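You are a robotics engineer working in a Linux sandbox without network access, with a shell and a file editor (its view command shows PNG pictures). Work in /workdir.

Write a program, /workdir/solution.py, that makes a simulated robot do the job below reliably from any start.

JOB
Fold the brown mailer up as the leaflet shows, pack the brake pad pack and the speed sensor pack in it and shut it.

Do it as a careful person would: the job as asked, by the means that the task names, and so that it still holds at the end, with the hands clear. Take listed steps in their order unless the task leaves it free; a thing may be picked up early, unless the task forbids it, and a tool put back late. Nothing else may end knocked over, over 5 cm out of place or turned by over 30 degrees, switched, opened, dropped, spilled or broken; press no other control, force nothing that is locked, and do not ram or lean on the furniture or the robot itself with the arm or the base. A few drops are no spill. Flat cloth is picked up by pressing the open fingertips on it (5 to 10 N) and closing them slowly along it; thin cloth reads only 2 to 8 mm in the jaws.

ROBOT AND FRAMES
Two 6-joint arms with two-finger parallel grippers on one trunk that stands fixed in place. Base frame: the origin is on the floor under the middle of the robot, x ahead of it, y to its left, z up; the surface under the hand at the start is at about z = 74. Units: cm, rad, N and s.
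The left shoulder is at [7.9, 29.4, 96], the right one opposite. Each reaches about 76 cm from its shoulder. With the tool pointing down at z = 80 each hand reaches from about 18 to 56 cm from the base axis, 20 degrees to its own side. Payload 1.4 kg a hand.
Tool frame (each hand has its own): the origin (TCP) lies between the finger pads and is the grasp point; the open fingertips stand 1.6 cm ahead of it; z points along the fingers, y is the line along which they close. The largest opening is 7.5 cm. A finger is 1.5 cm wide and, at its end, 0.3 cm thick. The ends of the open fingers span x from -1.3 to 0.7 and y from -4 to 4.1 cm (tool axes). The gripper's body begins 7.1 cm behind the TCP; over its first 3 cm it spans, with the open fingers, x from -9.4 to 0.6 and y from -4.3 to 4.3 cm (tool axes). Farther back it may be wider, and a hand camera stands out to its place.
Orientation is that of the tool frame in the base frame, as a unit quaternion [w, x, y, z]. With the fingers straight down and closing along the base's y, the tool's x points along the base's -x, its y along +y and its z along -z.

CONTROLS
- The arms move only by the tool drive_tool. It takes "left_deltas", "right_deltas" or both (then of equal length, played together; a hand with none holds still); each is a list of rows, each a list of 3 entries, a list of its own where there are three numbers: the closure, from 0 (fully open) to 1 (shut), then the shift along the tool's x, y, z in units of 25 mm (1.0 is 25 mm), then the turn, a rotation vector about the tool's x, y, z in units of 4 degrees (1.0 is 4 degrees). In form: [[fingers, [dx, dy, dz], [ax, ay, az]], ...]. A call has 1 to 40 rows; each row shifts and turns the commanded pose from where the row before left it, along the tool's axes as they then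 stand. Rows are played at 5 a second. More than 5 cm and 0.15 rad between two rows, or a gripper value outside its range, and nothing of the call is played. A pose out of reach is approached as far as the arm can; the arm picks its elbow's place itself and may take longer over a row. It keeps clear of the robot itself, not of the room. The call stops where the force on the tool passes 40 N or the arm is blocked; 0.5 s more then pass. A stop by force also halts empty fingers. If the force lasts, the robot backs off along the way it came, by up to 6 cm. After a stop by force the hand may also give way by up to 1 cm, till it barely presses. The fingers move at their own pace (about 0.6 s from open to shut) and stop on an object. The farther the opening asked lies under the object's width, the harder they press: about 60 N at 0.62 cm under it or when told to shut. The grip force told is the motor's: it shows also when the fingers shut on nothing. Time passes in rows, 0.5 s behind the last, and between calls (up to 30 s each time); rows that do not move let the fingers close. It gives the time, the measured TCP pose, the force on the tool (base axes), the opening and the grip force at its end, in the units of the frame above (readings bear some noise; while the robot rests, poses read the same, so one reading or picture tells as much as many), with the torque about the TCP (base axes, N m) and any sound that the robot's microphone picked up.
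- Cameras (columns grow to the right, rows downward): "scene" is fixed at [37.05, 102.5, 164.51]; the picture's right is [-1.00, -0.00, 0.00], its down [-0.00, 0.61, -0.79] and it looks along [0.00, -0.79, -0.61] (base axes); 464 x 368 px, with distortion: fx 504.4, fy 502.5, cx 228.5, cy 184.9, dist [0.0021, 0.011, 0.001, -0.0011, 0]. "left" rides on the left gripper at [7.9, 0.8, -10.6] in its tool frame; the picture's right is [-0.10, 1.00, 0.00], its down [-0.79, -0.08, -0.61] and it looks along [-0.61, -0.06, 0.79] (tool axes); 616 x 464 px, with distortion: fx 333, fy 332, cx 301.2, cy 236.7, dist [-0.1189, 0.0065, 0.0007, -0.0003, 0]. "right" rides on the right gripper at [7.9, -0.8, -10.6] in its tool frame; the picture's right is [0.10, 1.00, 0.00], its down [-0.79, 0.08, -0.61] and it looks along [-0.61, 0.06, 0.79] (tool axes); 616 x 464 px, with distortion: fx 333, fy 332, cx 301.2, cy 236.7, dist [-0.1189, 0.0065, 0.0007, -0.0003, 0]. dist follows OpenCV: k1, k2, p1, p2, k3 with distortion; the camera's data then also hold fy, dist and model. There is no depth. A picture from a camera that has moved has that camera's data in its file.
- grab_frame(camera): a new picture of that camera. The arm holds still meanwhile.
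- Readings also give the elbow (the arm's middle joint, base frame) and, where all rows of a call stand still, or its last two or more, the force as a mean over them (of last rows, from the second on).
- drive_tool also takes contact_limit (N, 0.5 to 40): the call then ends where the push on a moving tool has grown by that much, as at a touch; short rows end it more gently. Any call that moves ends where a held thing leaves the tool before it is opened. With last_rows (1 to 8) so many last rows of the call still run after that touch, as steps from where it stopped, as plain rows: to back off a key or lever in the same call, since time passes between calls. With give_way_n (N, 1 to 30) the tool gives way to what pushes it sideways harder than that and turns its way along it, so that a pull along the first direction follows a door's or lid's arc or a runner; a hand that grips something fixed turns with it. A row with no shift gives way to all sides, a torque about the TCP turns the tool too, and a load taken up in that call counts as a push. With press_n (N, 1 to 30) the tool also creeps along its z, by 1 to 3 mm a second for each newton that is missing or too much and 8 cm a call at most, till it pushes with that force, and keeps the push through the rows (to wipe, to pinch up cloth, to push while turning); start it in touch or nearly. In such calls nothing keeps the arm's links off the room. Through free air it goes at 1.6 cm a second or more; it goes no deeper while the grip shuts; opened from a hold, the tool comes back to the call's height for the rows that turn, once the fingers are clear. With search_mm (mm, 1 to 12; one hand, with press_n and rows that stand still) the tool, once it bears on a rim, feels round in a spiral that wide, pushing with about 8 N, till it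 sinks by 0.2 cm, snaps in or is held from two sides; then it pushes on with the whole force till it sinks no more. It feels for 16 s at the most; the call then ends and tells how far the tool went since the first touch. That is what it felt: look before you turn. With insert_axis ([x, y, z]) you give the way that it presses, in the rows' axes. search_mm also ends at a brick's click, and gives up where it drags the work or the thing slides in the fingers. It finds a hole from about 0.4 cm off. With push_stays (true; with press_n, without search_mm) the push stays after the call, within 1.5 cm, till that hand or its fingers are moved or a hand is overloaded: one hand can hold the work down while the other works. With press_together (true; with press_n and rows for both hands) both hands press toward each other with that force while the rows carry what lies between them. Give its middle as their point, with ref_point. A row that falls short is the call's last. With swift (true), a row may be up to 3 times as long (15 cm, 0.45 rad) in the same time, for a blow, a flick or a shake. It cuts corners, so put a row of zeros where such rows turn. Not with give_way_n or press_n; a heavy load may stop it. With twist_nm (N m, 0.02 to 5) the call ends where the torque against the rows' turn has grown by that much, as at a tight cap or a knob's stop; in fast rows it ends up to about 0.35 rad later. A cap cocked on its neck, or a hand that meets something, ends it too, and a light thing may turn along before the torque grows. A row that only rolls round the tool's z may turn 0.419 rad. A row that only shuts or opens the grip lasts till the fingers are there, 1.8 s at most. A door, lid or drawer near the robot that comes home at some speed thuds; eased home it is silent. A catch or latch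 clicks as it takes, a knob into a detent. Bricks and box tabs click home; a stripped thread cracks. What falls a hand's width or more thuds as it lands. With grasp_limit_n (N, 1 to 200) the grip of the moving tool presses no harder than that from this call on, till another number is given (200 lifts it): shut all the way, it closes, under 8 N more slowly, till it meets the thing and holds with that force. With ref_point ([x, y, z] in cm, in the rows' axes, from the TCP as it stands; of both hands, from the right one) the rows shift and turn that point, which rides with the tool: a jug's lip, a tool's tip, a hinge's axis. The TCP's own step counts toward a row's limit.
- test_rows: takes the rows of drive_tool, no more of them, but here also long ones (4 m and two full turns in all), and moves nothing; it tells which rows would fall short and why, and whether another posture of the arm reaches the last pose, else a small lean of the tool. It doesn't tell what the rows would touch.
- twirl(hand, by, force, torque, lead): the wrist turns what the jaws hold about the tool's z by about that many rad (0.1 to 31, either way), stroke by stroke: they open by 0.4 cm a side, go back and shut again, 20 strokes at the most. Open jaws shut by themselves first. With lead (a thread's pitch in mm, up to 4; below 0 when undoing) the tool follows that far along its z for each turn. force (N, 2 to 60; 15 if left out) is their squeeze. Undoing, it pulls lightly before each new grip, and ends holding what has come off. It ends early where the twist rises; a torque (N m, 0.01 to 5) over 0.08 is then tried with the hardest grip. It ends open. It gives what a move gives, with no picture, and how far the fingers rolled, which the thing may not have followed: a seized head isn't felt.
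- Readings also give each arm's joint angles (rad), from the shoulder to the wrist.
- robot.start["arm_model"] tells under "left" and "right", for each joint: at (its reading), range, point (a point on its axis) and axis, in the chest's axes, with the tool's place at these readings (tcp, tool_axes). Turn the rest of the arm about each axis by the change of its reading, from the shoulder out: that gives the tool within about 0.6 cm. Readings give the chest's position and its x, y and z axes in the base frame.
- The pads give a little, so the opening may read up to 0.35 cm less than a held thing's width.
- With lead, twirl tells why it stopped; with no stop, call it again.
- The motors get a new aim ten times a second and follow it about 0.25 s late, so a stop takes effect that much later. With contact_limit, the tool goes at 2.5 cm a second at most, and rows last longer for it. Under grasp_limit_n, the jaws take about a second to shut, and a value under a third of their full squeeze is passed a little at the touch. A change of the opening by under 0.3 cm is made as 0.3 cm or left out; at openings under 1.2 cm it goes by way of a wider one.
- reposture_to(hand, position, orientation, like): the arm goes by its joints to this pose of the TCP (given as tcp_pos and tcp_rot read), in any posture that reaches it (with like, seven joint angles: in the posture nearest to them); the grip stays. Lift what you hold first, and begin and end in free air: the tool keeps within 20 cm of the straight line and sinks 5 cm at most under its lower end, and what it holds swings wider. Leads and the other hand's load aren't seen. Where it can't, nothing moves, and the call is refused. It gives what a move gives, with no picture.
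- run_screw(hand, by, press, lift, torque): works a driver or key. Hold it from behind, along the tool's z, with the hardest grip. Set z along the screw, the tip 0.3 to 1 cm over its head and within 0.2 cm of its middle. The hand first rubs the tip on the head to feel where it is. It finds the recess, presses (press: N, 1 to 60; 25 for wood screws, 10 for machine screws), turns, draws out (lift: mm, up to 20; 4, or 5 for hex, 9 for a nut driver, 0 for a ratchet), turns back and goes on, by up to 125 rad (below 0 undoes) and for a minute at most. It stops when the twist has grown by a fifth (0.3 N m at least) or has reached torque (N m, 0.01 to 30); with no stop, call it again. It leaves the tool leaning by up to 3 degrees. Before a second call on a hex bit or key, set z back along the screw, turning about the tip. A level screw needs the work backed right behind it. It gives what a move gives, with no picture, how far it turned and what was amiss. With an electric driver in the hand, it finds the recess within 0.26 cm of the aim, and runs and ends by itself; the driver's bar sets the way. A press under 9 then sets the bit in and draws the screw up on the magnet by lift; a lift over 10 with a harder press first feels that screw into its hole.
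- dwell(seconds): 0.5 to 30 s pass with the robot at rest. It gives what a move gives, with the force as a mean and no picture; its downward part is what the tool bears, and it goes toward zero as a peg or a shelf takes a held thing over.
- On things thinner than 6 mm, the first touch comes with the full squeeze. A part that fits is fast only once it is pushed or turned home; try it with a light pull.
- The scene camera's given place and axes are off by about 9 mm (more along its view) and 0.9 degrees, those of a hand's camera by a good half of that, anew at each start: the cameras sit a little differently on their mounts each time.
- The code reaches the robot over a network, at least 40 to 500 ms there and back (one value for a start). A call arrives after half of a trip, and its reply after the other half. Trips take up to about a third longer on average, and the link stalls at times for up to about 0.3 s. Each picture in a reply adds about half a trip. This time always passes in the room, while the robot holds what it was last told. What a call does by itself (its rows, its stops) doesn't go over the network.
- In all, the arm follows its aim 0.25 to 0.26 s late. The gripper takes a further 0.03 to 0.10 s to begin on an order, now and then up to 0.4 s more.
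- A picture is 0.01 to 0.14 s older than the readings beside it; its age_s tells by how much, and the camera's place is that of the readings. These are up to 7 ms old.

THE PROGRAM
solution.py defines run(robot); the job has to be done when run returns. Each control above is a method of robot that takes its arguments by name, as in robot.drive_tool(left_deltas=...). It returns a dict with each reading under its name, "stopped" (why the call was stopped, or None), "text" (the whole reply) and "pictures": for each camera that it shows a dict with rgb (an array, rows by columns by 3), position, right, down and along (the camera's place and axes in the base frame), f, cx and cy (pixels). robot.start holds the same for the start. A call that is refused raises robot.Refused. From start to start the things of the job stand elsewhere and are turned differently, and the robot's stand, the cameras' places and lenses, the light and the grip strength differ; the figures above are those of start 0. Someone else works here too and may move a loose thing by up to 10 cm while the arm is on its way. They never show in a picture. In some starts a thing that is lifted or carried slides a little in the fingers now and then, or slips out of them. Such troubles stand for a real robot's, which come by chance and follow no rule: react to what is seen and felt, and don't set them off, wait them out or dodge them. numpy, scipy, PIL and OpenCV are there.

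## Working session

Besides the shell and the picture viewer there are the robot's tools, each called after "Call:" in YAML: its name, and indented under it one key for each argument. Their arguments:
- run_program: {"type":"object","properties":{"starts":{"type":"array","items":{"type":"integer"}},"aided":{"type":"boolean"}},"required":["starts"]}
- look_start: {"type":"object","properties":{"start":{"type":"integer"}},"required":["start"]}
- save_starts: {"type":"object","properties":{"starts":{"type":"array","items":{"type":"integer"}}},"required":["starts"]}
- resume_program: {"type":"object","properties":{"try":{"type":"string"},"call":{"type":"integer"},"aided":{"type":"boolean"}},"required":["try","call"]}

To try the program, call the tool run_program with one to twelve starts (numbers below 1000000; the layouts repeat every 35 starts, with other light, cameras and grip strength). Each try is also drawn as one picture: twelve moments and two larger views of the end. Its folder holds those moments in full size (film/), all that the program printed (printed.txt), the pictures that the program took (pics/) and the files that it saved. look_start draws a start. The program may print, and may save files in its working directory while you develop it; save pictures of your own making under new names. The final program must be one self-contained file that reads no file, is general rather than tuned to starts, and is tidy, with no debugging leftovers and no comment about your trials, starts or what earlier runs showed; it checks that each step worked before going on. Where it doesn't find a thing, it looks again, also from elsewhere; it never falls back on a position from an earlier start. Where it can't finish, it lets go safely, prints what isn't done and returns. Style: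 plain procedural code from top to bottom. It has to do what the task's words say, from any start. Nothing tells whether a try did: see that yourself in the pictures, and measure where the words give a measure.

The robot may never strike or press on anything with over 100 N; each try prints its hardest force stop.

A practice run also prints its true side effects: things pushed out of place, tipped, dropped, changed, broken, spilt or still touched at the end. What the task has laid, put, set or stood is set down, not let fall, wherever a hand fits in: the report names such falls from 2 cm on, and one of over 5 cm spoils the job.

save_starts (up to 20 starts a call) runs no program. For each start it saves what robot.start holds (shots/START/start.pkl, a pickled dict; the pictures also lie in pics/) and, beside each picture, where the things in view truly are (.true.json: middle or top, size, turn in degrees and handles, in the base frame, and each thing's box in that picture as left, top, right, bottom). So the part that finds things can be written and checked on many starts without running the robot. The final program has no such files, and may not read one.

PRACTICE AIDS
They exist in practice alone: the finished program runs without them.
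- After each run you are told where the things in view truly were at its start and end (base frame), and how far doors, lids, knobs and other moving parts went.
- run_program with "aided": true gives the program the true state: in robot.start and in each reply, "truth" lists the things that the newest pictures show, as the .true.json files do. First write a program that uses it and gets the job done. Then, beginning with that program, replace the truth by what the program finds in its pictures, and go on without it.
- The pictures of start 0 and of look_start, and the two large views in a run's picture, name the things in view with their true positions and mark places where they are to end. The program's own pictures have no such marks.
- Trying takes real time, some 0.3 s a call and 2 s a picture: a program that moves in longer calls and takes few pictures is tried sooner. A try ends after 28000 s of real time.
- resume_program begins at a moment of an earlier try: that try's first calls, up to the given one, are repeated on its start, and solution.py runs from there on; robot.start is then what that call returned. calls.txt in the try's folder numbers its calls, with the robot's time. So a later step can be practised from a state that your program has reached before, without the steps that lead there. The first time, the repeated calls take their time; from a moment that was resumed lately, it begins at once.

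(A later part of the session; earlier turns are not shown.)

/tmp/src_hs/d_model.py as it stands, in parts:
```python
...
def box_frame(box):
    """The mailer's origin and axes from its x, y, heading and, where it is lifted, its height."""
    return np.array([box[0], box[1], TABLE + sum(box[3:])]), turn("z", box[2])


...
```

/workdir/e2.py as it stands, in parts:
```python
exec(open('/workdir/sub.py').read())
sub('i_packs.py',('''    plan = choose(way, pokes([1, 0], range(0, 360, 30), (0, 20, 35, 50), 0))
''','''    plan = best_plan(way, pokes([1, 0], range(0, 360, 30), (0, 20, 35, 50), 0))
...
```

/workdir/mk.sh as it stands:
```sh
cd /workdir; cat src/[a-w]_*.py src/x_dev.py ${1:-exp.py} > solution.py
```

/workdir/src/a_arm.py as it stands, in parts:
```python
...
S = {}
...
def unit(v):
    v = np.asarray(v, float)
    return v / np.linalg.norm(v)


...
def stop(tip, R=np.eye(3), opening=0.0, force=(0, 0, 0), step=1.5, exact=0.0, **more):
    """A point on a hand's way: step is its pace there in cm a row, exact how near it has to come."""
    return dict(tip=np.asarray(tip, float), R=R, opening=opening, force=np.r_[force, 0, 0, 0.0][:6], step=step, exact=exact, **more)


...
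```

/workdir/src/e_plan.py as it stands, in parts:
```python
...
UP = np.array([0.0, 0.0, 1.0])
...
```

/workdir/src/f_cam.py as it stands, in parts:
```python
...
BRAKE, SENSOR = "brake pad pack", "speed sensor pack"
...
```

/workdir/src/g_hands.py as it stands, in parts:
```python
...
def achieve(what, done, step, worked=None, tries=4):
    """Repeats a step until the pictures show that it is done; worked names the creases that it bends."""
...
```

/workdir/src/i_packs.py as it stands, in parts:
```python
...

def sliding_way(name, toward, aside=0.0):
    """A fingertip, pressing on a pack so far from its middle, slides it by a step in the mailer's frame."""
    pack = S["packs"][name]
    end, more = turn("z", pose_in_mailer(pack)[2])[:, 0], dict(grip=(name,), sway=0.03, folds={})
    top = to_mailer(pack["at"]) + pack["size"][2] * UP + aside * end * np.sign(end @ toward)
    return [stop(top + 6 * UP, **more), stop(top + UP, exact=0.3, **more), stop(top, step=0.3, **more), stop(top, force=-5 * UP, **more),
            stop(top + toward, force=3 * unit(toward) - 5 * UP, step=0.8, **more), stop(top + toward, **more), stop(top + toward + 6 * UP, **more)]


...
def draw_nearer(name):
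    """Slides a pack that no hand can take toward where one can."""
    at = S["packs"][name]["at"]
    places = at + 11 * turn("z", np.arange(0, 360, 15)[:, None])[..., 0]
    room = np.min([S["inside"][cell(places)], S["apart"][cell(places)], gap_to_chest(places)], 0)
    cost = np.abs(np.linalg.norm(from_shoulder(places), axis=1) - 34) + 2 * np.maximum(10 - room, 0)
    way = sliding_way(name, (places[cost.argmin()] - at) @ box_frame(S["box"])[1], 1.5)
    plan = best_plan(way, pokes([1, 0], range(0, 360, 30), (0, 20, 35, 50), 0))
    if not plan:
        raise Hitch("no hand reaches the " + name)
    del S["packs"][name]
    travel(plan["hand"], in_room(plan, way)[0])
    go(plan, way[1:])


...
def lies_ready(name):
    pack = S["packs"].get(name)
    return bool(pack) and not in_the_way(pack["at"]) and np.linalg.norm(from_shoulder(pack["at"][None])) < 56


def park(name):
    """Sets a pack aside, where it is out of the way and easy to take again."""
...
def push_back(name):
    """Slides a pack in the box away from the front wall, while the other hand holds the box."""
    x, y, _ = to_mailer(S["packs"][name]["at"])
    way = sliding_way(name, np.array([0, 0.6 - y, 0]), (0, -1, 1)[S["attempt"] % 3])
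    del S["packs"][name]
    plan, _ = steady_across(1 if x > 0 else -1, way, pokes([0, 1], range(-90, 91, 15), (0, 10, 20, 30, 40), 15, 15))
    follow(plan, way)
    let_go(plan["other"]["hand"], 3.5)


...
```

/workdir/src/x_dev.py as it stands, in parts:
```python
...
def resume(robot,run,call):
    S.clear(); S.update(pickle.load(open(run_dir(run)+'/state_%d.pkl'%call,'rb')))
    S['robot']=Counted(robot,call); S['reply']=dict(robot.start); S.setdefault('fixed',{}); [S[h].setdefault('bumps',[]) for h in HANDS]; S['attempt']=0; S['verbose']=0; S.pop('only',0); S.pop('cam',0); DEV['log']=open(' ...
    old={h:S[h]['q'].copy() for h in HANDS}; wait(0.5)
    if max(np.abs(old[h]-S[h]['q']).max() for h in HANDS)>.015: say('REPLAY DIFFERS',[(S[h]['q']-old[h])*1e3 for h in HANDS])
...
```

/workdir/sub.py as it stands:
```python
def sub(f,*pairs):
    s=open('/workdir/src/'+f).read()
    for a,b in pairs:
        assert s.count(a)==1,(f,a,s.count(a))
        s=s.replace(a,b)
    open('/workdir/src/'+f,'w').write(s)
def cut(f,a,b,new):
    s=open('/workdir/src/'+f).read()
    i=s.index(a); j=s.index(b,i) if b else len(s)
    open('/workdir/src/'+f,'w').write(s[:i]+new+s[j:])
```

Call:
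run_program:
  starts: [3067]
  aided: true

```text
start 3067: the program crashed; ended at 136 s after 80 calls; force stops 0; side effects: none; picture: runs/178_start3067/film.png
truly, at the start (base frame, cm): brown mailer middle [39.9, -32.3, 74.1], turned -60.0 degrees; brake pad pack middle [75.1, -11.9, 74.8], turned -99.0 degrees; brown mailer inside top [40.2, -32.1, 74.3], turned -60.0 degrees; speed sensor pack middle [21.6, -43.8, 74.8], turned -8.0 degrees; brown mailer front wall middle [32.5, -36.6, 74.1], turned to 0.0 degrees (shut 90.0, open 0.0); brown mailer left front ear middle [26.9, -26.6, 74.1], turned to -0.0 degrees (shut 90.0, open 0.0); brown mailer left outer wall middle [33.8, -21.7, 74.1], turned to -0.0 degrees (shut 90.0, open 0.0); brown mailer left wall top middle [32.1, -18.9, 74.1], turned to -0.0 degrees (shut 90.0, open 0.0); brown mailer right front ear middle [38.3, -46.5, 74.1], turned to -0.0 degrees (shut 90.0, open 0.0); brown mailer left inner wall middle [30.6, -16.2, 74.1], turned to -0.0 degrees (shut 90.0, open 0.0); brown mailer right outer wall middle [46.0, -43.0, 74.1], turned to -0.0 degrees (shut 90.0, open 0.0); brown mailer back wall middle [47.3, -28.1, 74.1], turned to -0.0 degrees (shut 90.0, open 0.0); brown mailer left back ear middle [41.4, -18.2, 74.1], turned to 0.0 degrees (shut 90.0, open 0.0); brown mailer right wall top middle [47.6, -45.8, 74.1], turned to 0.0 degrees (shut 90.0, open 0.0); brown mailer right back ear middle [52.9, -38.1, 74.1], turned to 0.0 degrees (shut 90.0, open 0.0); brown mailer right inner wall middle [49.2, -48.5, 74.1], turned to 0.0 degrees (shut 90.0, open 0.0)
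truly, at the end (base frame, cm): brown mailer middle [39.9, -32.3, 74.1], turned -60.0 degrees; brake pad pack middle [74.1, -12.1, 74.8], turned -98.0 degrees; brown mailer inside top [40.2, -32.1, 74.3], turned -60.0 degrees; speed sensor pack middle [21.6, -43.8, 74.8], turned -8.0 degrees; brown mailer left outer wall middle [33.8, -21.7, 74.1], turned to -0.0 degrees (shut 90.0, open 0.0); brown mailer back wall middle [47.3, -28.1, 74.1], turned to -0.0 degrees (shut 90.0, open 0.0); brown mailer left back ear middle [41.4, -18.2, 74.1], turned to 0.0 degrees (shut 90.0, open 0.0); brown mailer front wall middle [32.5, -36.6, 74.1], turned to 0.0 degrees (shut 90.0, open 0.0); brown mailer left wall top middle [32.1, -18.9, 74.1], turned to -0.0 degrees (shut 90.0, open 0.0); brown mailer left front ear middle [26.9, -26.6, 74.1], turned to -0.0 degrees (shut 90.0, open 0.0); brown mailer left inner wall middle [30.6, -16.2, 74.1], turned to -0.0 degrees (shut 90.0, open 0.0); brown mailer lid middle [54.6, -23.9, 74.1], turned to -0.0 degrees (shut 90.0, open 0.0); brown mailer right outer wall middle [46.0, -43.0, 74.1], turned to -0.0 degrees (shut 90.0, open 0.0); brown mailer left lid wing middle [49.5, -14.9, 74.1], turned to 0.0 degrees (shut 90.0, open 0.0); brown mailer right back ear middle [52.9, -38.1, 74.1], turned to 0.0 degrees (shut 90.0, open 0.0); brown mailer right front ear middle [38.3, -46.5, 74.1], turned to -0.0 degrees (shut 90.0, open 0.0)
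truly, parts that move: brown mailer front wall turns from 90 (shut) to 0 (open) degrees: 0 at the start, 0 to 0 on the way, 0 at the end; brown mailer left front ear turns from 90 (shut) to 0 (open) degrees: -0 at the start, -0 to -0 on the way, -0 at the end; brown mailer left outer wall turns from 90 (shut) to 0 (open) degrees: -0 at the start, -0 to -0 on the way, -0 at the end; brown mailer left wall top turns from 90 (shut) to 0 (open) degrees: -0 at the start, -0 to -0 on the way, -0 at the end; brown mailer right front ear turns from 90 (shut) to 0 (open) degrees: -0 at the start, -0 to -0 on the way, -0 at the end; brown mailer left inner wall turns from 90 (shut) to 0 (open) degrees: -0 at the start, -0 to -0 on the way, -0 at the end; brown mailer right outer wall turns from 90 (shut) to 0 (open) degrees: -0 at the start, -0 to -0 on the way, -0 at the end; brown mailer back wall turns from 90 (shut) to 0 (open) degrees: -0 at the start, -0 to -0 on the way, -0 at the end
Traceback (most recent call last):
  File "solution.py", line 2494, in run
    achieve("set aside", lambda: lies_ready(BRAKE), lambda: park(BRAKE), tries=3)
    ~~~~~~~^^^^^^^^^^^^^^^^^^^^^^^^^^^^^^^^^^^^^^^^^^^^^^^^^^^^^^^^^^^^^^^^^^^^^^
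  File "solution.py", line 1265, in achieve
    raise Hitch("could not " + what)
<run_path>.Hitch: could not set aside
```

```bash
cd /workdir && cut -c1-190 runs/178_start3067/log.txt; ls runs/178_start3067/film; python3 - <<'EOF'
import cv2,glob,numpy as np
fs=sorted(glob.glob('/workdir/runs/178_start3067/film/*.png'))
ims=[cv2.resize(cv2.imread(f)[230:368,100:260],None,fx=2,fy=2,interpolation=cv2.INTER_CUBIC) for f in fs[:12]]
while len(ims)%4: ims.append(0*ims[0])
cv2.imwrite('/workdir/v/far.png',np.vstack([np.hstack(ims[i:i+4]) for i in range(0,len(ims),4)]))
EOF
```

```text
t40  obs35 llllllrrrrrr 0.94  [ 40.  -32.2 -59.8] err[0.1 0.2 0.3]  
t40  pack brake (array([ 76.3, -11.3,  73.9]), 79, np.float64(1.7), np.float64(0.48)) ([75.1, -11.9, 74.8], -99.0)
t40  pack speed (array([ 21.9, -44. ,  73.8]), -8, np.float64(1.7), np.float64(0.36)) ([21.6, -43.8, 74.8], -8.0)
t53 MARK go call 37
t58    before settle [-0.2 -0.1 -0.4]
t59 [ 1.2 41.   2.6] r tip [ 1.1 41.1  2.5] F [ 2.2  6.4 -2.6] op 0.0 38.2
t61 [ 1.2 41.   1.6] r tip [ 1.6 41.2  2.3] F [ -3.2 -12.3   5.8] op 0.0 38.6
t62 [ 1.2 41.   1.6] r tip [ 1.3 41.2  1.9] F [ -3.6 -13.8  11.3] op 0.0 38.5
t66 [-1.6 30.4  1.6] r tip [-2.2 29.6  0.3] F [ 1.6 11.2 -2.2] op 0.0 38.0
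t68 [-1.6 30.4  1.6] r tip [-1.5 30.1  1.1] F [-0.4  0.1 -5.2] op 0.0 38.5
t69 [-1.6 30.4  7.6] r tip [-1.4 30.7  8.1] F [ 0.8  2.6 -4.7] op 0.0 38.5
t69  pack brake (array([ 75.9, -12.5,  74.1]), 81, np.float64(1.7), np.float64(0.13)) ([74.5, -12.0, 74.8], -98.0)
t74  obs50 lr 0.93  [ 39.8 -32.2 -59.8] err[-0.1  0.2  0.3]  
t74 MARK set aside call 50
t81    before settle [-0.  -0.3 -0.5]
t84 [ 2.3 40.2  2.8] r tip [ 2.5 40.2  2.8] F [ 4.8 12.1 -4.8] op 0.0 38.6
t85 [ 2.3 40.2  1.8] r tip [ 2.4 40.3  2.1] F [ -6.2 -19.1   6.3] op 0.0 38.7
t86 [ 2.3 40.2  1.8] r tip [ 2.3 40.2  1.9] F [ 0.6 -2.1  5.8] op 0.0 39.0
t90 [-0.6 29.6  1.8] r tip [-0.8 28.7  0.3] F [ 1.7 10.7 -3.3] op 0.0 38.6
t91 [-0.6 29.6  1.8] r tip [-0.6 29.2  1.2] F [ 2.9  7.  -6.1] op 0.0 38.1
t93 [-0.6 29.6  7.8] r tip [-0.3 29.7  8. ] F [-0.5 -1.3 -5. ] op 0.0 38.9
t93  pack brake (array([ 76.2, -12.8,  73.9]), 88, np.float64(1.7), np.float64(0.33)) ([74.2, -12.1, 74.8], -98.0)
t98  obs65 lr 0.94  [ 39.7 -32.2 -59.9] err[-0.2  0.1  0.2]  
t98 MARK set aside call 65
t112    before settle [ 0.  -0.3 -0.6]
t113 [ 2.8 40.6  2.6] r tip [ 2.9 40.5  2.5] F [ 3.6  8.9 -3.8] op 0.0 38.8
t114 [ 2.8 40.6  1.6] r tip [ 3.1 40.8  2.1] F [ -6.1 -18.7   6.8] op 0.0 38.3
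t116 [ 2.8 40.6  1.6] r tip [ 3.1 40.7  1.9] F [ -5.  -13.   10.5] op 0.0 38.8
t120 [-0.1 30.   1.6] r tip [-0.5 29.2  0.2] F [ 3.  11.7 -2.2] op 0.0 38.2
t121 [-0.1 30.   1.6] r tip [-0.1 29.7  1.2] F [ 0.8 -0.7 -6.4] op 0.0 38.4
t123 [-0.1 30.   7.6] r tip [ 0.  30.   7.7] F [-0.3 -0.4 -4.1] op 0.0 38.8
t123  pack brake (array([ 74.6, -11.3,  74. ]), 81, np.float64(1.7), np.float64(0.12)) ([74.1, -12.1, 74.8], -98.0)
t136  obs80 lr 0.94  [ 39.8 -32.1 -59.8] err[-0.1  0.2  0.3]  
t136 MARK set aside call 80
00_0s.png
01_11s.png
02_22s.png
03_33s.png
04_48s.png
05_62s.png
06_68s.png
07_79s.png
08_91s.png
09_107s.png
10_121s.png
11_136s.png
```

View /workdir/v/chk.png

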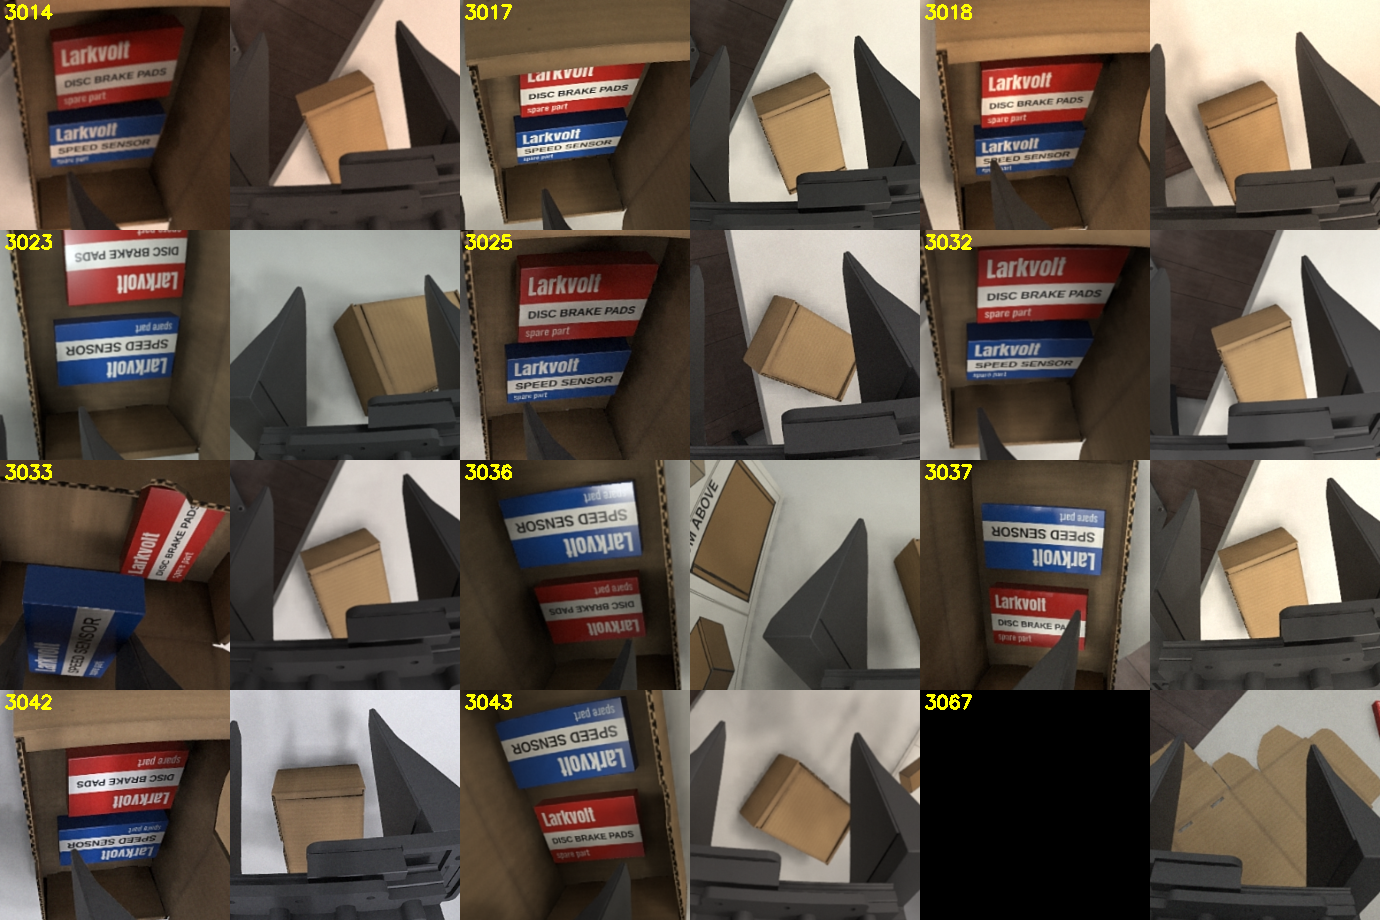

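```bash
cd /workdir && cat > e3.py <<'EOF'
exec(open('/workdir/sub.py').read())
sub('i_packs.py',('''def sliding_way(name, toward, aside=0.0):''','''def sliding_way(name, toward, aside, down):'''),
('''stop(top, force=-5 * UP, **more),
            stop(top + toward, force=3 * unit(toward) - 5 * UP, step=0.8, **more), stop(top + toward, **more), stop(top + toward + 6 * UP, **more)]''',
'''stop(top, force=-down * UP, **more),
            stop(top + toward, force=down * (0.6 * unit(toward) - UP), step=0.8, **more), stop(top + toward, **more),
            stop(top + toward + 6 * UP, **more)]'''),
('''box_frame(S["box"])[1], 1.5)''','''box_frame(S["box"])[1], 1.5, 12)'''),
('''(0, -1, 1)[S["attempt"] % 3])''','''(0, -1, 1)[S["attempt"] % 3], 5)'''))
EOF
python3 e3.py; cat > exp.py <<'EOF'
def run(robot):
    resume(robot,'178_start3067',37)
    S.update(verbose=2)
    try: achieve("set aside", lambda: lies_ready(BRAKE), lambda: park(BRAKE), tries=3)
    except Hitch: pass
EOF
sh mk.sh
```

```text
(no output)
```

Call:
resume_program:
  try: "178_start3067"
  call: 37
  aided: true

```text
start 3067: the program ran to its end; ended at 57 s after 7 calls; force stops 0; side effects: none; picture: runs/179_start3067/film.png
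truly, at the start (base frame, cm): brown mailer middle [39.9, -32.3, 74.1], turned -60.0 degrees; brake pad pack middle [75.1, -11.9, 74.8], turned -99.0 degrees; brown mailer inside top [40.2, -32.1, 74.3], turned -60.0 degrees; speed sensor pack middle [21.6, -43.8, 74.8], turned -8.0 degrees; brown mailer front wall middle [32.5, -36.6, 74.1], turned to 0.0 degrees (shut 90.0, open 0.0); brown mailer left front ear middle [26.9, -26.6, 74.1], turned to -0.0 degrees (shut 90.0, open 0.0); brown mailer left outer wall middle [33.8, -21.7, 74.1], turned to -0.0 degrees (shut 90.0, open 0.0); brown mailer left wall top middle [32.1, -18.9, 74.1], turned to -0.0 degrees (shut 90.0, open 0.0); brown mailer right front ear middle [38.3, -46.5, 74.1], turned to -0.0 degrees (shut 90.0, open 0.0); brown mailer left inner wall middle [30.6, -16.2, 74.1], turned to -0.0 degrees (shut 90.0, open 0.0); brown mailer right outer wall middle [46.0, -43.0, 74.1], turned to -0.0 degrees (shut 90.0, open 0.0); brown mailer back wall middle [47.3, -28.1, 74.1], turned to -0.0 degrees (shut 90.0, open 0.0); brown mailer left back ear middle [41.4, -18.2, 74.1], turned to 0.0 degrees (shut 90.0, open 0.0); brown mailer right wall top middle [47.6, -45.8, 74.1], turned to 0.0 degrees (shut 90.0, open 0.0); brown mailer right back ear middle [52.9, -38.1, 74.1], turned to 0.0 degrees (shut 90.0, open 0.0); brown mailer right inner wall middle [49.2, -48.5, 74.1], turned to 0.0 degrees (shut 90.0, open 0.0)
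truly, at the end (base frame, cm): brown mailer middle [39.9, -32.3, 74.1], turned -60.0 degrees; brake pad pack middle [75.1, -11.9, 74.8], turned -99.0 degrees; brown mailer inside top [40.2, -32.1, 74.3], turned -60.0 degrees; speed sensor pack middle [21.6, -43.8, 74.8], turned -8.0 degrees; brown mailer left outer wall middle [33.8, -21.7, 74.1], turned to -0.0 degrees (shut 90.0, open 0.0); brown mailer back wall middle [47.3, -28.1, 74.1], turned to -0.0 degrees (shut 90.0, open 0.0); brown mailer left back ear middle [41.4, -18.2, 74.1], turned to 0.0 degrees (shut 90.0, open 0.0); brown mailer front wall middle [32.5, -36.6, 74.1], turned to 0.0 degrees (shut 90.0, open 0.0); brown mailer left wall top middle [32.1, -18.9, 74.1], turned to -0.0 degrees (shut 90.0, open 0.0); brown mailer left front ear middle [26.9, -26.6, 74.1], turned to -0.0 degrees (shut 90.0, open 0.0); brown mailer left inner wall middle [30.6, -16.2, 74.1], turned to -0.0 degrees (shut 90.0, open 0.0); brown mailer lid middle [54.6, -23.9, 74.1], turned to -0.0 degrees (shut 90.0, open 0.0); brown mailer left lid wing middle [49.5, -14.9, 74.1], turned to 0.0 degrees (shut 90.0, open 0.0); brown mailer right outer wall middle [46.0, -43.0, 74.1], turned to -0.0 degrees (shut 90.0, open 0.0); brown mailer right back ear middle [52.9, -38.1, 74.1], turned to 0.0 degrees (shut 90.0, open 0.0); brown mailer right front ear middle [38.3, -46.5, 74.1], turned to -0.0 degrees (shut 90.0, open 0.0)
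truly, parts that move: brown mailer front wall turns from 90 (shut) to 0 (open) degrees: 0 at the start, 0 to 0 on the way, 0 at the end; brown mailer left front ear turns from 90 (shut) to 0 (open) degrees: -0 at the start, -0 to -0 on the way, -0 at the end; brown mailer left outer wall turns from 90 (shut) to 0 (open) degrees: -0 at the start, -0 to -0 on the way, -0 at the end; brown mailer left wall top turns from 90 (shut) to 0 (open) degrees: -0 at the start, -0 to -0 on the way, -0 at the end; brown mailer right front ear turns from 90 (shut) to 0 (open) degrees: -0 at the start, -0 to -0 on the way, -0 at the end; brown mailer left inner wall turns from 90 (shut) to 0 (open) degrees: -0 at the start, -0 to -0 on the way, -0 at the end; brown mailer right outer wall turns from 90 (shut) to 0 (open) degrees: -0 at the start, -0 to -0 on the way, -0 at the end; brown mailer back wall turns from 90 (shut) to 0 (open) degrees: -0 at the start, -0 to -0 on the way, -0 at the end
set aside: no hand reaches the brake pad pack
set aside: no hand reaches the brake pad pack
set aside: no hand reaches the brake pad pack
```

```bash
cd /workdir && cut -c1-190 runs/179_*/log.txt
```

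```text
t54 ! set aside: no hand reaches the brake pad pack
t54  obs40 lr 0.93  [ 39.7 -32.2 -59.9] err[-0.1  0.1  0.2]  
t54 MARK set aside call 40
t54 ! set aside: no hand reaches the brake pad pack
t54  obs42 lr 0.93  [ 39.7 -32.2 -59.8] err[-0.2  0.1  0.3]  
t54 MARK set aside call 42
t54 ! set aside: no hand reaches the brake pad pack
t54  obs44 lr 0.93  [ 39.7 -32.2 -59.8] err[-0.2  0.2  0.2]  
t54 MARK set aside call 44
```

```bash
cd /workdir && ls && diff src/i_packs.py old/src_177/i_packs.py; cat src/i_packs.py; cat exp.py; cat mk.sh
```

```text
cal0.pkl
cal10.pkl
cal_off.py
chk.py
e1.py
e2.py
e3.py
err0.pkl
err0.py
err1.py
exp.py
exp_a.py
exp_full.py
exp_lift.py
exp_palm.py
exp_probe.py
final.py
fit0.py
gapes.pkl
hs.py
hs2.py
kin.py
kp.py
last.sh
lg.sh
lib0.py
maps
mapv.py
mk.sh
mos.py
ob.py
off.py
old
ov.py
ov2.py
pics
pr.sh
runs
shots
sm.py
solution.py
src
st.sh
start0
sub.py
sv.py
t.py
t2.py
t3.py
t4.py
t5.py
t6.py
t7.py
t8.py
t9.py
t_far.py
t_home.py
t_home2.py
tips0.py
tips1.py
top.py
tr.py
trc.py
v
92c92
< def sliding_way(name, toward, aside, down):
---
> def sliding_way(name, toward, aside=0.0):
97,99c97,98
<     return [stop(top + 6 * UP, **more), stop(top + UP, exact=0.3, **more), stop(top, step=0.3, **more), stop(top, force=-down * UP, **more),
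<             stop(top + toward, force=down * (0.6 * unit(toward) - UP), step=0.8, **more), stop(top + toward, **more),
<             stop(top + toward + 6 * UP, **more)]
---
>     return [stop(top + 6 * UP, **more), stop(top + UP, exact=0.3, **more), stop(top, step=0.3, **more), stop(top, force=-5 * UP, **more),
>             stop(top + toward, force=3 * unit(toward) - 5 * UP, step=0.8, **more), stop(top + toward, **more), stop(top + toward + 6 * UP, **more)]
113c112
<     way = sliding_way(name, (places[cost.argmin()] - at) @ box_frame(S["box"])[1], 1.5, 12)
---
>     way = sliding_way(name, (places[cost.argmin()] - at) @ box_frame(S["box"])[1], 1.5)
165c164
<     way = sliding_way(name, np.array([0, 0.6 - y, 0]), (0, -1, 1)[S["attempt"] % 3], 5)
---
>     way = sliding_way(name, np.array([0, 0.6 - y, 0]), (0, -1, 1)[S["attempt"] % 3])


# ---------------------------------------------------------------- the packs

def at_pack(x, y, yaw, height, **more):
    """The stop of a hand over a pack that lies, in the mailer's frame, with its length along a heading."""
    return stop([x, y, 0.45 + height], turn("z", yaw - 90), sway=0.03, **more)


def pose_in_mailer(pack):
    return np.r_[to_mailer(pack["at"])[:2], pack["yaw"] - S["box"][2]]


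def find_pack(name):
    """Makes sure that a pack's place is known, by looking from here or else from elsewhere."""
    if name in S["packs"] or seek_pack(name, [look(hand) for hand in HANDS]) or note_pack(name, views_round(2)):
        return
    if not any(seek_pack(name, look_round(headings)) for headings in SWEEPS):
        raise Hitch("the %s is not to be seen" % name)


def taking_way(name, pose, height):
    width, more = S["packs"][name]["size"][1], dict(grip=(name,), touch=("base",))
    gape = min(width + 2.6, JAW)
    return [at_pack(*pose, 7, opening=gape), at_pack(*pose, 2.6, opening=gape, exact=0.25, **more),
            at_pack(*pose, 0.1, opening=gape, step=0.4, pause=0.2, near=1.1, **more), at_pack(*pose, 0.1, opening=width - 0.55, rows=4, pause=0.2, **more),
            at_pack(*pose, height, opening=width - 0.55, **more)]


def putting_way(name, pose, floor, height):
    width, more = S["packs"][name]["size"][1], dict(grip=(name,), touch=("base",))
    way = [at_pack(*pose, z, opening=width - 0.55, exact=0.25, **more) for z in (height, floor + 1.1)]
    way[1]["near"] = 1.2
    way.append(at_pack(*pose, floor, opening=width - 0.55, step=0.4, **more))
    return way + [at_pack(*pose, z, opening=width + 0.9, **more) for z in (floor, floor + 1, max(height, 8))]


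def between(a, b):
    """Some stops on the straight way from one stop to another."""
    return [dict(a, tip=a["tip"] + t * (b["tip"] - a["tip"]), R=a["R"] @ spin(t * unspin(a["R"].T @ b["R"]))) for t in (0.25, 0.5, 0.75)]


def plan_carry(name, goals, height, least=0.15):
    """How a hand takes a pack to the first of some goals (x, y, heading, floor) that it can: (plan, turn, goal), or None."""
    start, options = pose_in_mailer(S["packs"][name]), shifted(straddles([1, 0, 0], np.arange(-45, 46, 2.5)), [(0, -1, 0, 0)])
    takes = [(half, taking_way(name, start + [0, 0, half], height)) for half in (0, 180)]
    takes = [(half, way) for half, way in takes if any(rate(hand, way, options, 1) for hand in HANDS)]
    for goal in goals if takes else []:
        plans = [(best_plan(way + between(way[-1], put[0]) * (height < 5) + put, options), half, goal)
                 for half, way in takes for put in [putting_way(name, goal[:3], goal[3], height)]]
        plans = [plan for plan in plans if plan[0] and plan[0]["score"] > least]
        if plans:
            return max(plans, key=lambda plan: plan[0]["score"] - plan[0]["cost"])


def carry_pack(name, plan, half, goal, height):
    """Takes a pack, as it is seen from above it, and sets it down, as it is seen in the hand."""
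    hand, expected = plan["hand"], pose_in_mailer(S["packs"][name]) + [0, 0, half]
    dev_plan(plan)
    travel(hand, in_room(plan, taking_way(name, expected, height))[0])
    if not note_pack(name, [look(hand)]):
        raise Hitch("the pack is not where it was")
    change = pose_in_mailer(S["packs"][name]) - expected
    change[2] = wrap(2 * change[2]) / 2
    if np.abs(change * [1, 1, 0.2]).max() > 3:
        raise Hitch("the pack has moved")
    take, put = taking_way(name, expected + change, height), putting_way(name, goal[:3], goal[3], height)
    del S["packs"][name]
    go(plan, take[1:-1])
    if abs(S[hand]["opening"] - take[-1]["opening"] - 0.4) > 0.7 or S[hand]["squeeze"] < 8:
        raise Hitch("the fingers did not close on the pack")
    S[hand]["load"] = 3.5
    go(plan, take[-1:])
    if height > 5:
        travel(hand, in_room(plan, put)[0])
        view = look(hand)
        track([view, look(OTHER[hand])])
        tip = pose_of(hand)[0]
        sight = sight_pack(name, developed(view), tip[2] - 0.55, True)
        slid = to_mailer(sight["at"]) - to_mailer(tip) + plan["shift"] + [0, 0, 0.55] if sight["miss"] < 0.5 else np.zeros(3)
        slid[1] -= np.clip(slid[1], -0.3, 0.4)
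        dev_note("slid", slid, sight)
        put = [dict(s, tip=s["tip"] - np.clip(slid, [0, -3, -1], [0, 3, 0])) for s in put]
    go(plan, put[:1])
    if S[hand]["squeeze"] < 8:
        raise Hitch("the pack has slipped out")
    go(plan, put[1:3])
    S[hand]["load"] = 0.0
    go(plan, [dict(put[3], rows=3)] + put[4:])


def sliding_way(name, toward, aside, down):
    """A fingertip, pressing on a pack so far from its middle, slides it by a step in the mailer's frame."""
    pack = S["packs"][name]
    end, more = turn("z", pose_in_mailer(pack)[2])[:, 0], dict(grip=(name,), sway=0.03, folds={})
    top = to_mailer(pack["at"]) + pack["size"][2] * UP + aside * end * np.sign(end @ toward)
    return [stop(top + 6 * UP, **more), stop(top + UP, exact=0.3, **more), stop(top, step=0.3, **more), stop(top, force=-down * UP, **more),
            stop(top + toward, force=down * (0.6 * unit(toward) - UP), step=0.8, **more), stop(top + toward, **more),
            stop(top + toward + 6 * UP, **more)]


def from_shoulder(places):
    """The level lines to some places from the nearer shoulder."""
    return places[:, :2] - np.c_[6 + 0 * places[:, 0], 30 * np.sign(places[:, 1])]


def draw_nearer(name):
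    """Slides a pack that no hand can take toward where one can."""
    at = S["packs"][name]["at"]
    places = at + 11 * turn("z", np.arange(0, 360, 15)[:, None])[..., 0]
    room = np.min([S["inside"][cell(places)], S["apart"][cell(places)], gap_to_chest(places)], 0)
    cost = np.abs(np.linalg.norm(from_shoulder(places), axis=1) - 34) + 2 * np.maximum(10 - room, 0)
    way = sliding_way(name, (places[cost.argmin()] - at) @ box_frame(S["box"])[1], 1.5, 12)
    plan = best_plan(way, pokes([1, 0], range(0, 360, 30), (0, 20, 35, 50), 0))
    if not plan:
        raise Hitch("no hand reaches the " + name)
    del S["packs"][name]
    travel(plan["hand"], in_room(plan, way)[0])
    go(plan, way[1:])


def in_the_way(places):
    """Whether packs at some places would be in the way of the mailer or the hands."""
    return np.min([np.linalg.norm(places[..., :2] - middle, axis=-1) for middle in S["needed"]], 0) < 31


def lies_ready(name):
    pack = S["packs"].get(name)
    return bool(pack) and not in_the_way(pack["at"]) and np.linalg.norm(from_shoulder(pack["at"][None])) < 56


def park(name):
    """Sets a pack aside, where it is out of the way and easy to take again."""
    find_pack(name)
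    places, goals = GRID[::3, ::3].reshape(-1, 3), []
    reach = from_shoulder(places)
    cost = np.linalg.norm(places - S["packs"][name]["at"], axis=1) / 4 + np.abs(np.linalg.norm(reach, axis=1) - 36)
    fine = (S["inside"][cell(places)] > 7) & (S["apart"][cell(places)] > 7) & ~in_the_way(places) & (cost < 45) & (places[:, 0] > 8)
    for other, pack in S["packs"].items():
        fine &= (other == name) | (np.linalg.norm(places - pack["at"], axis=1) > 13)
    for shift in ((2.5, 0, 0), (-2.5, 0, 0), (0, 2.5, 0), (0, -2.5, 0)):
        fine &= ~in_the_way(places + shift)
    for k in [k for k in np.argsort(cost) if fine[k]][:60:2]:
        goals.append(np.r_[to_mailer(places[k])[:2], np.degrees(np.arctan2(reach[k, 1], reach[k, 0])) - S["box"][2], 0.0])
    carry = plan_carry(name, goals, 2.8, 0.55) or plan_carry(name, goals, 2.8)
    if carry:
        carry_pack(name, *carry, 2.8)
    else:
        draw_nearer(name)
    find_pack(name)


def in_box(name):
    return name in S["packs"] and (np.abs(to_mailer(S["packs"][name]["at"])) < [7, 3.2, 2.6]).all()


def stowed(name):
    """Whether a pack lies in the box and leaves room for the tuck behind the front wall."""
    return in_box(name) and to_mailer(S["packs"][name]["at"])[1] - PACKS[name][0] / 2 > -5.0


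def push_back(name):
    """Slides a pack in the box away from the front wall, while the other hand holds the box."""
    x, y, _ = to_mailer(S["packs"][name]["at"])
    way = sliding_way(name, np.array([0, 0.6 - y, 0]), (0, -1, 1)[S["attempt"] % 3], 5)
    del S["packs"][name]
    plan, _ = steady_across(1 if x > 0 else -1, way, pokes([0, 1], range(-90, 91, 15), (0, 10, 20, 30, 40), 15, 15))
    follow(plan, way)
    let_go(plan["other"]["hand"], 3.5)


def put_in(name, side):
    """Lays a pack in one half of the box."""
    find_pack(name)
    if stowed(name):
        return
    if in_box(name):
        push_back(name)
    else:
        carry = plan_carry(name, [np.array([2.95 * side, 0.5, 90, 0.3])], 9)
        if not carry:
            return park(name) if near_to(S["home"], 1.5) else carry_box(S["home"])
        carry_pack(name, *carry, 9)
    withdraw()
    find_pack(name)
def run(robot):
    resume(robot,'178_start3067',37)
    S.update(verbose=2)
    try: achieve("set aside", lambda: lies_ready(BRAKE), lambda: park(BRAKE), tries=3)
    except Hitch: pass
cd /workdir; cat src/[a-w]_*.py src/x_dev.py ${1:-exp.py} > solution.py
```

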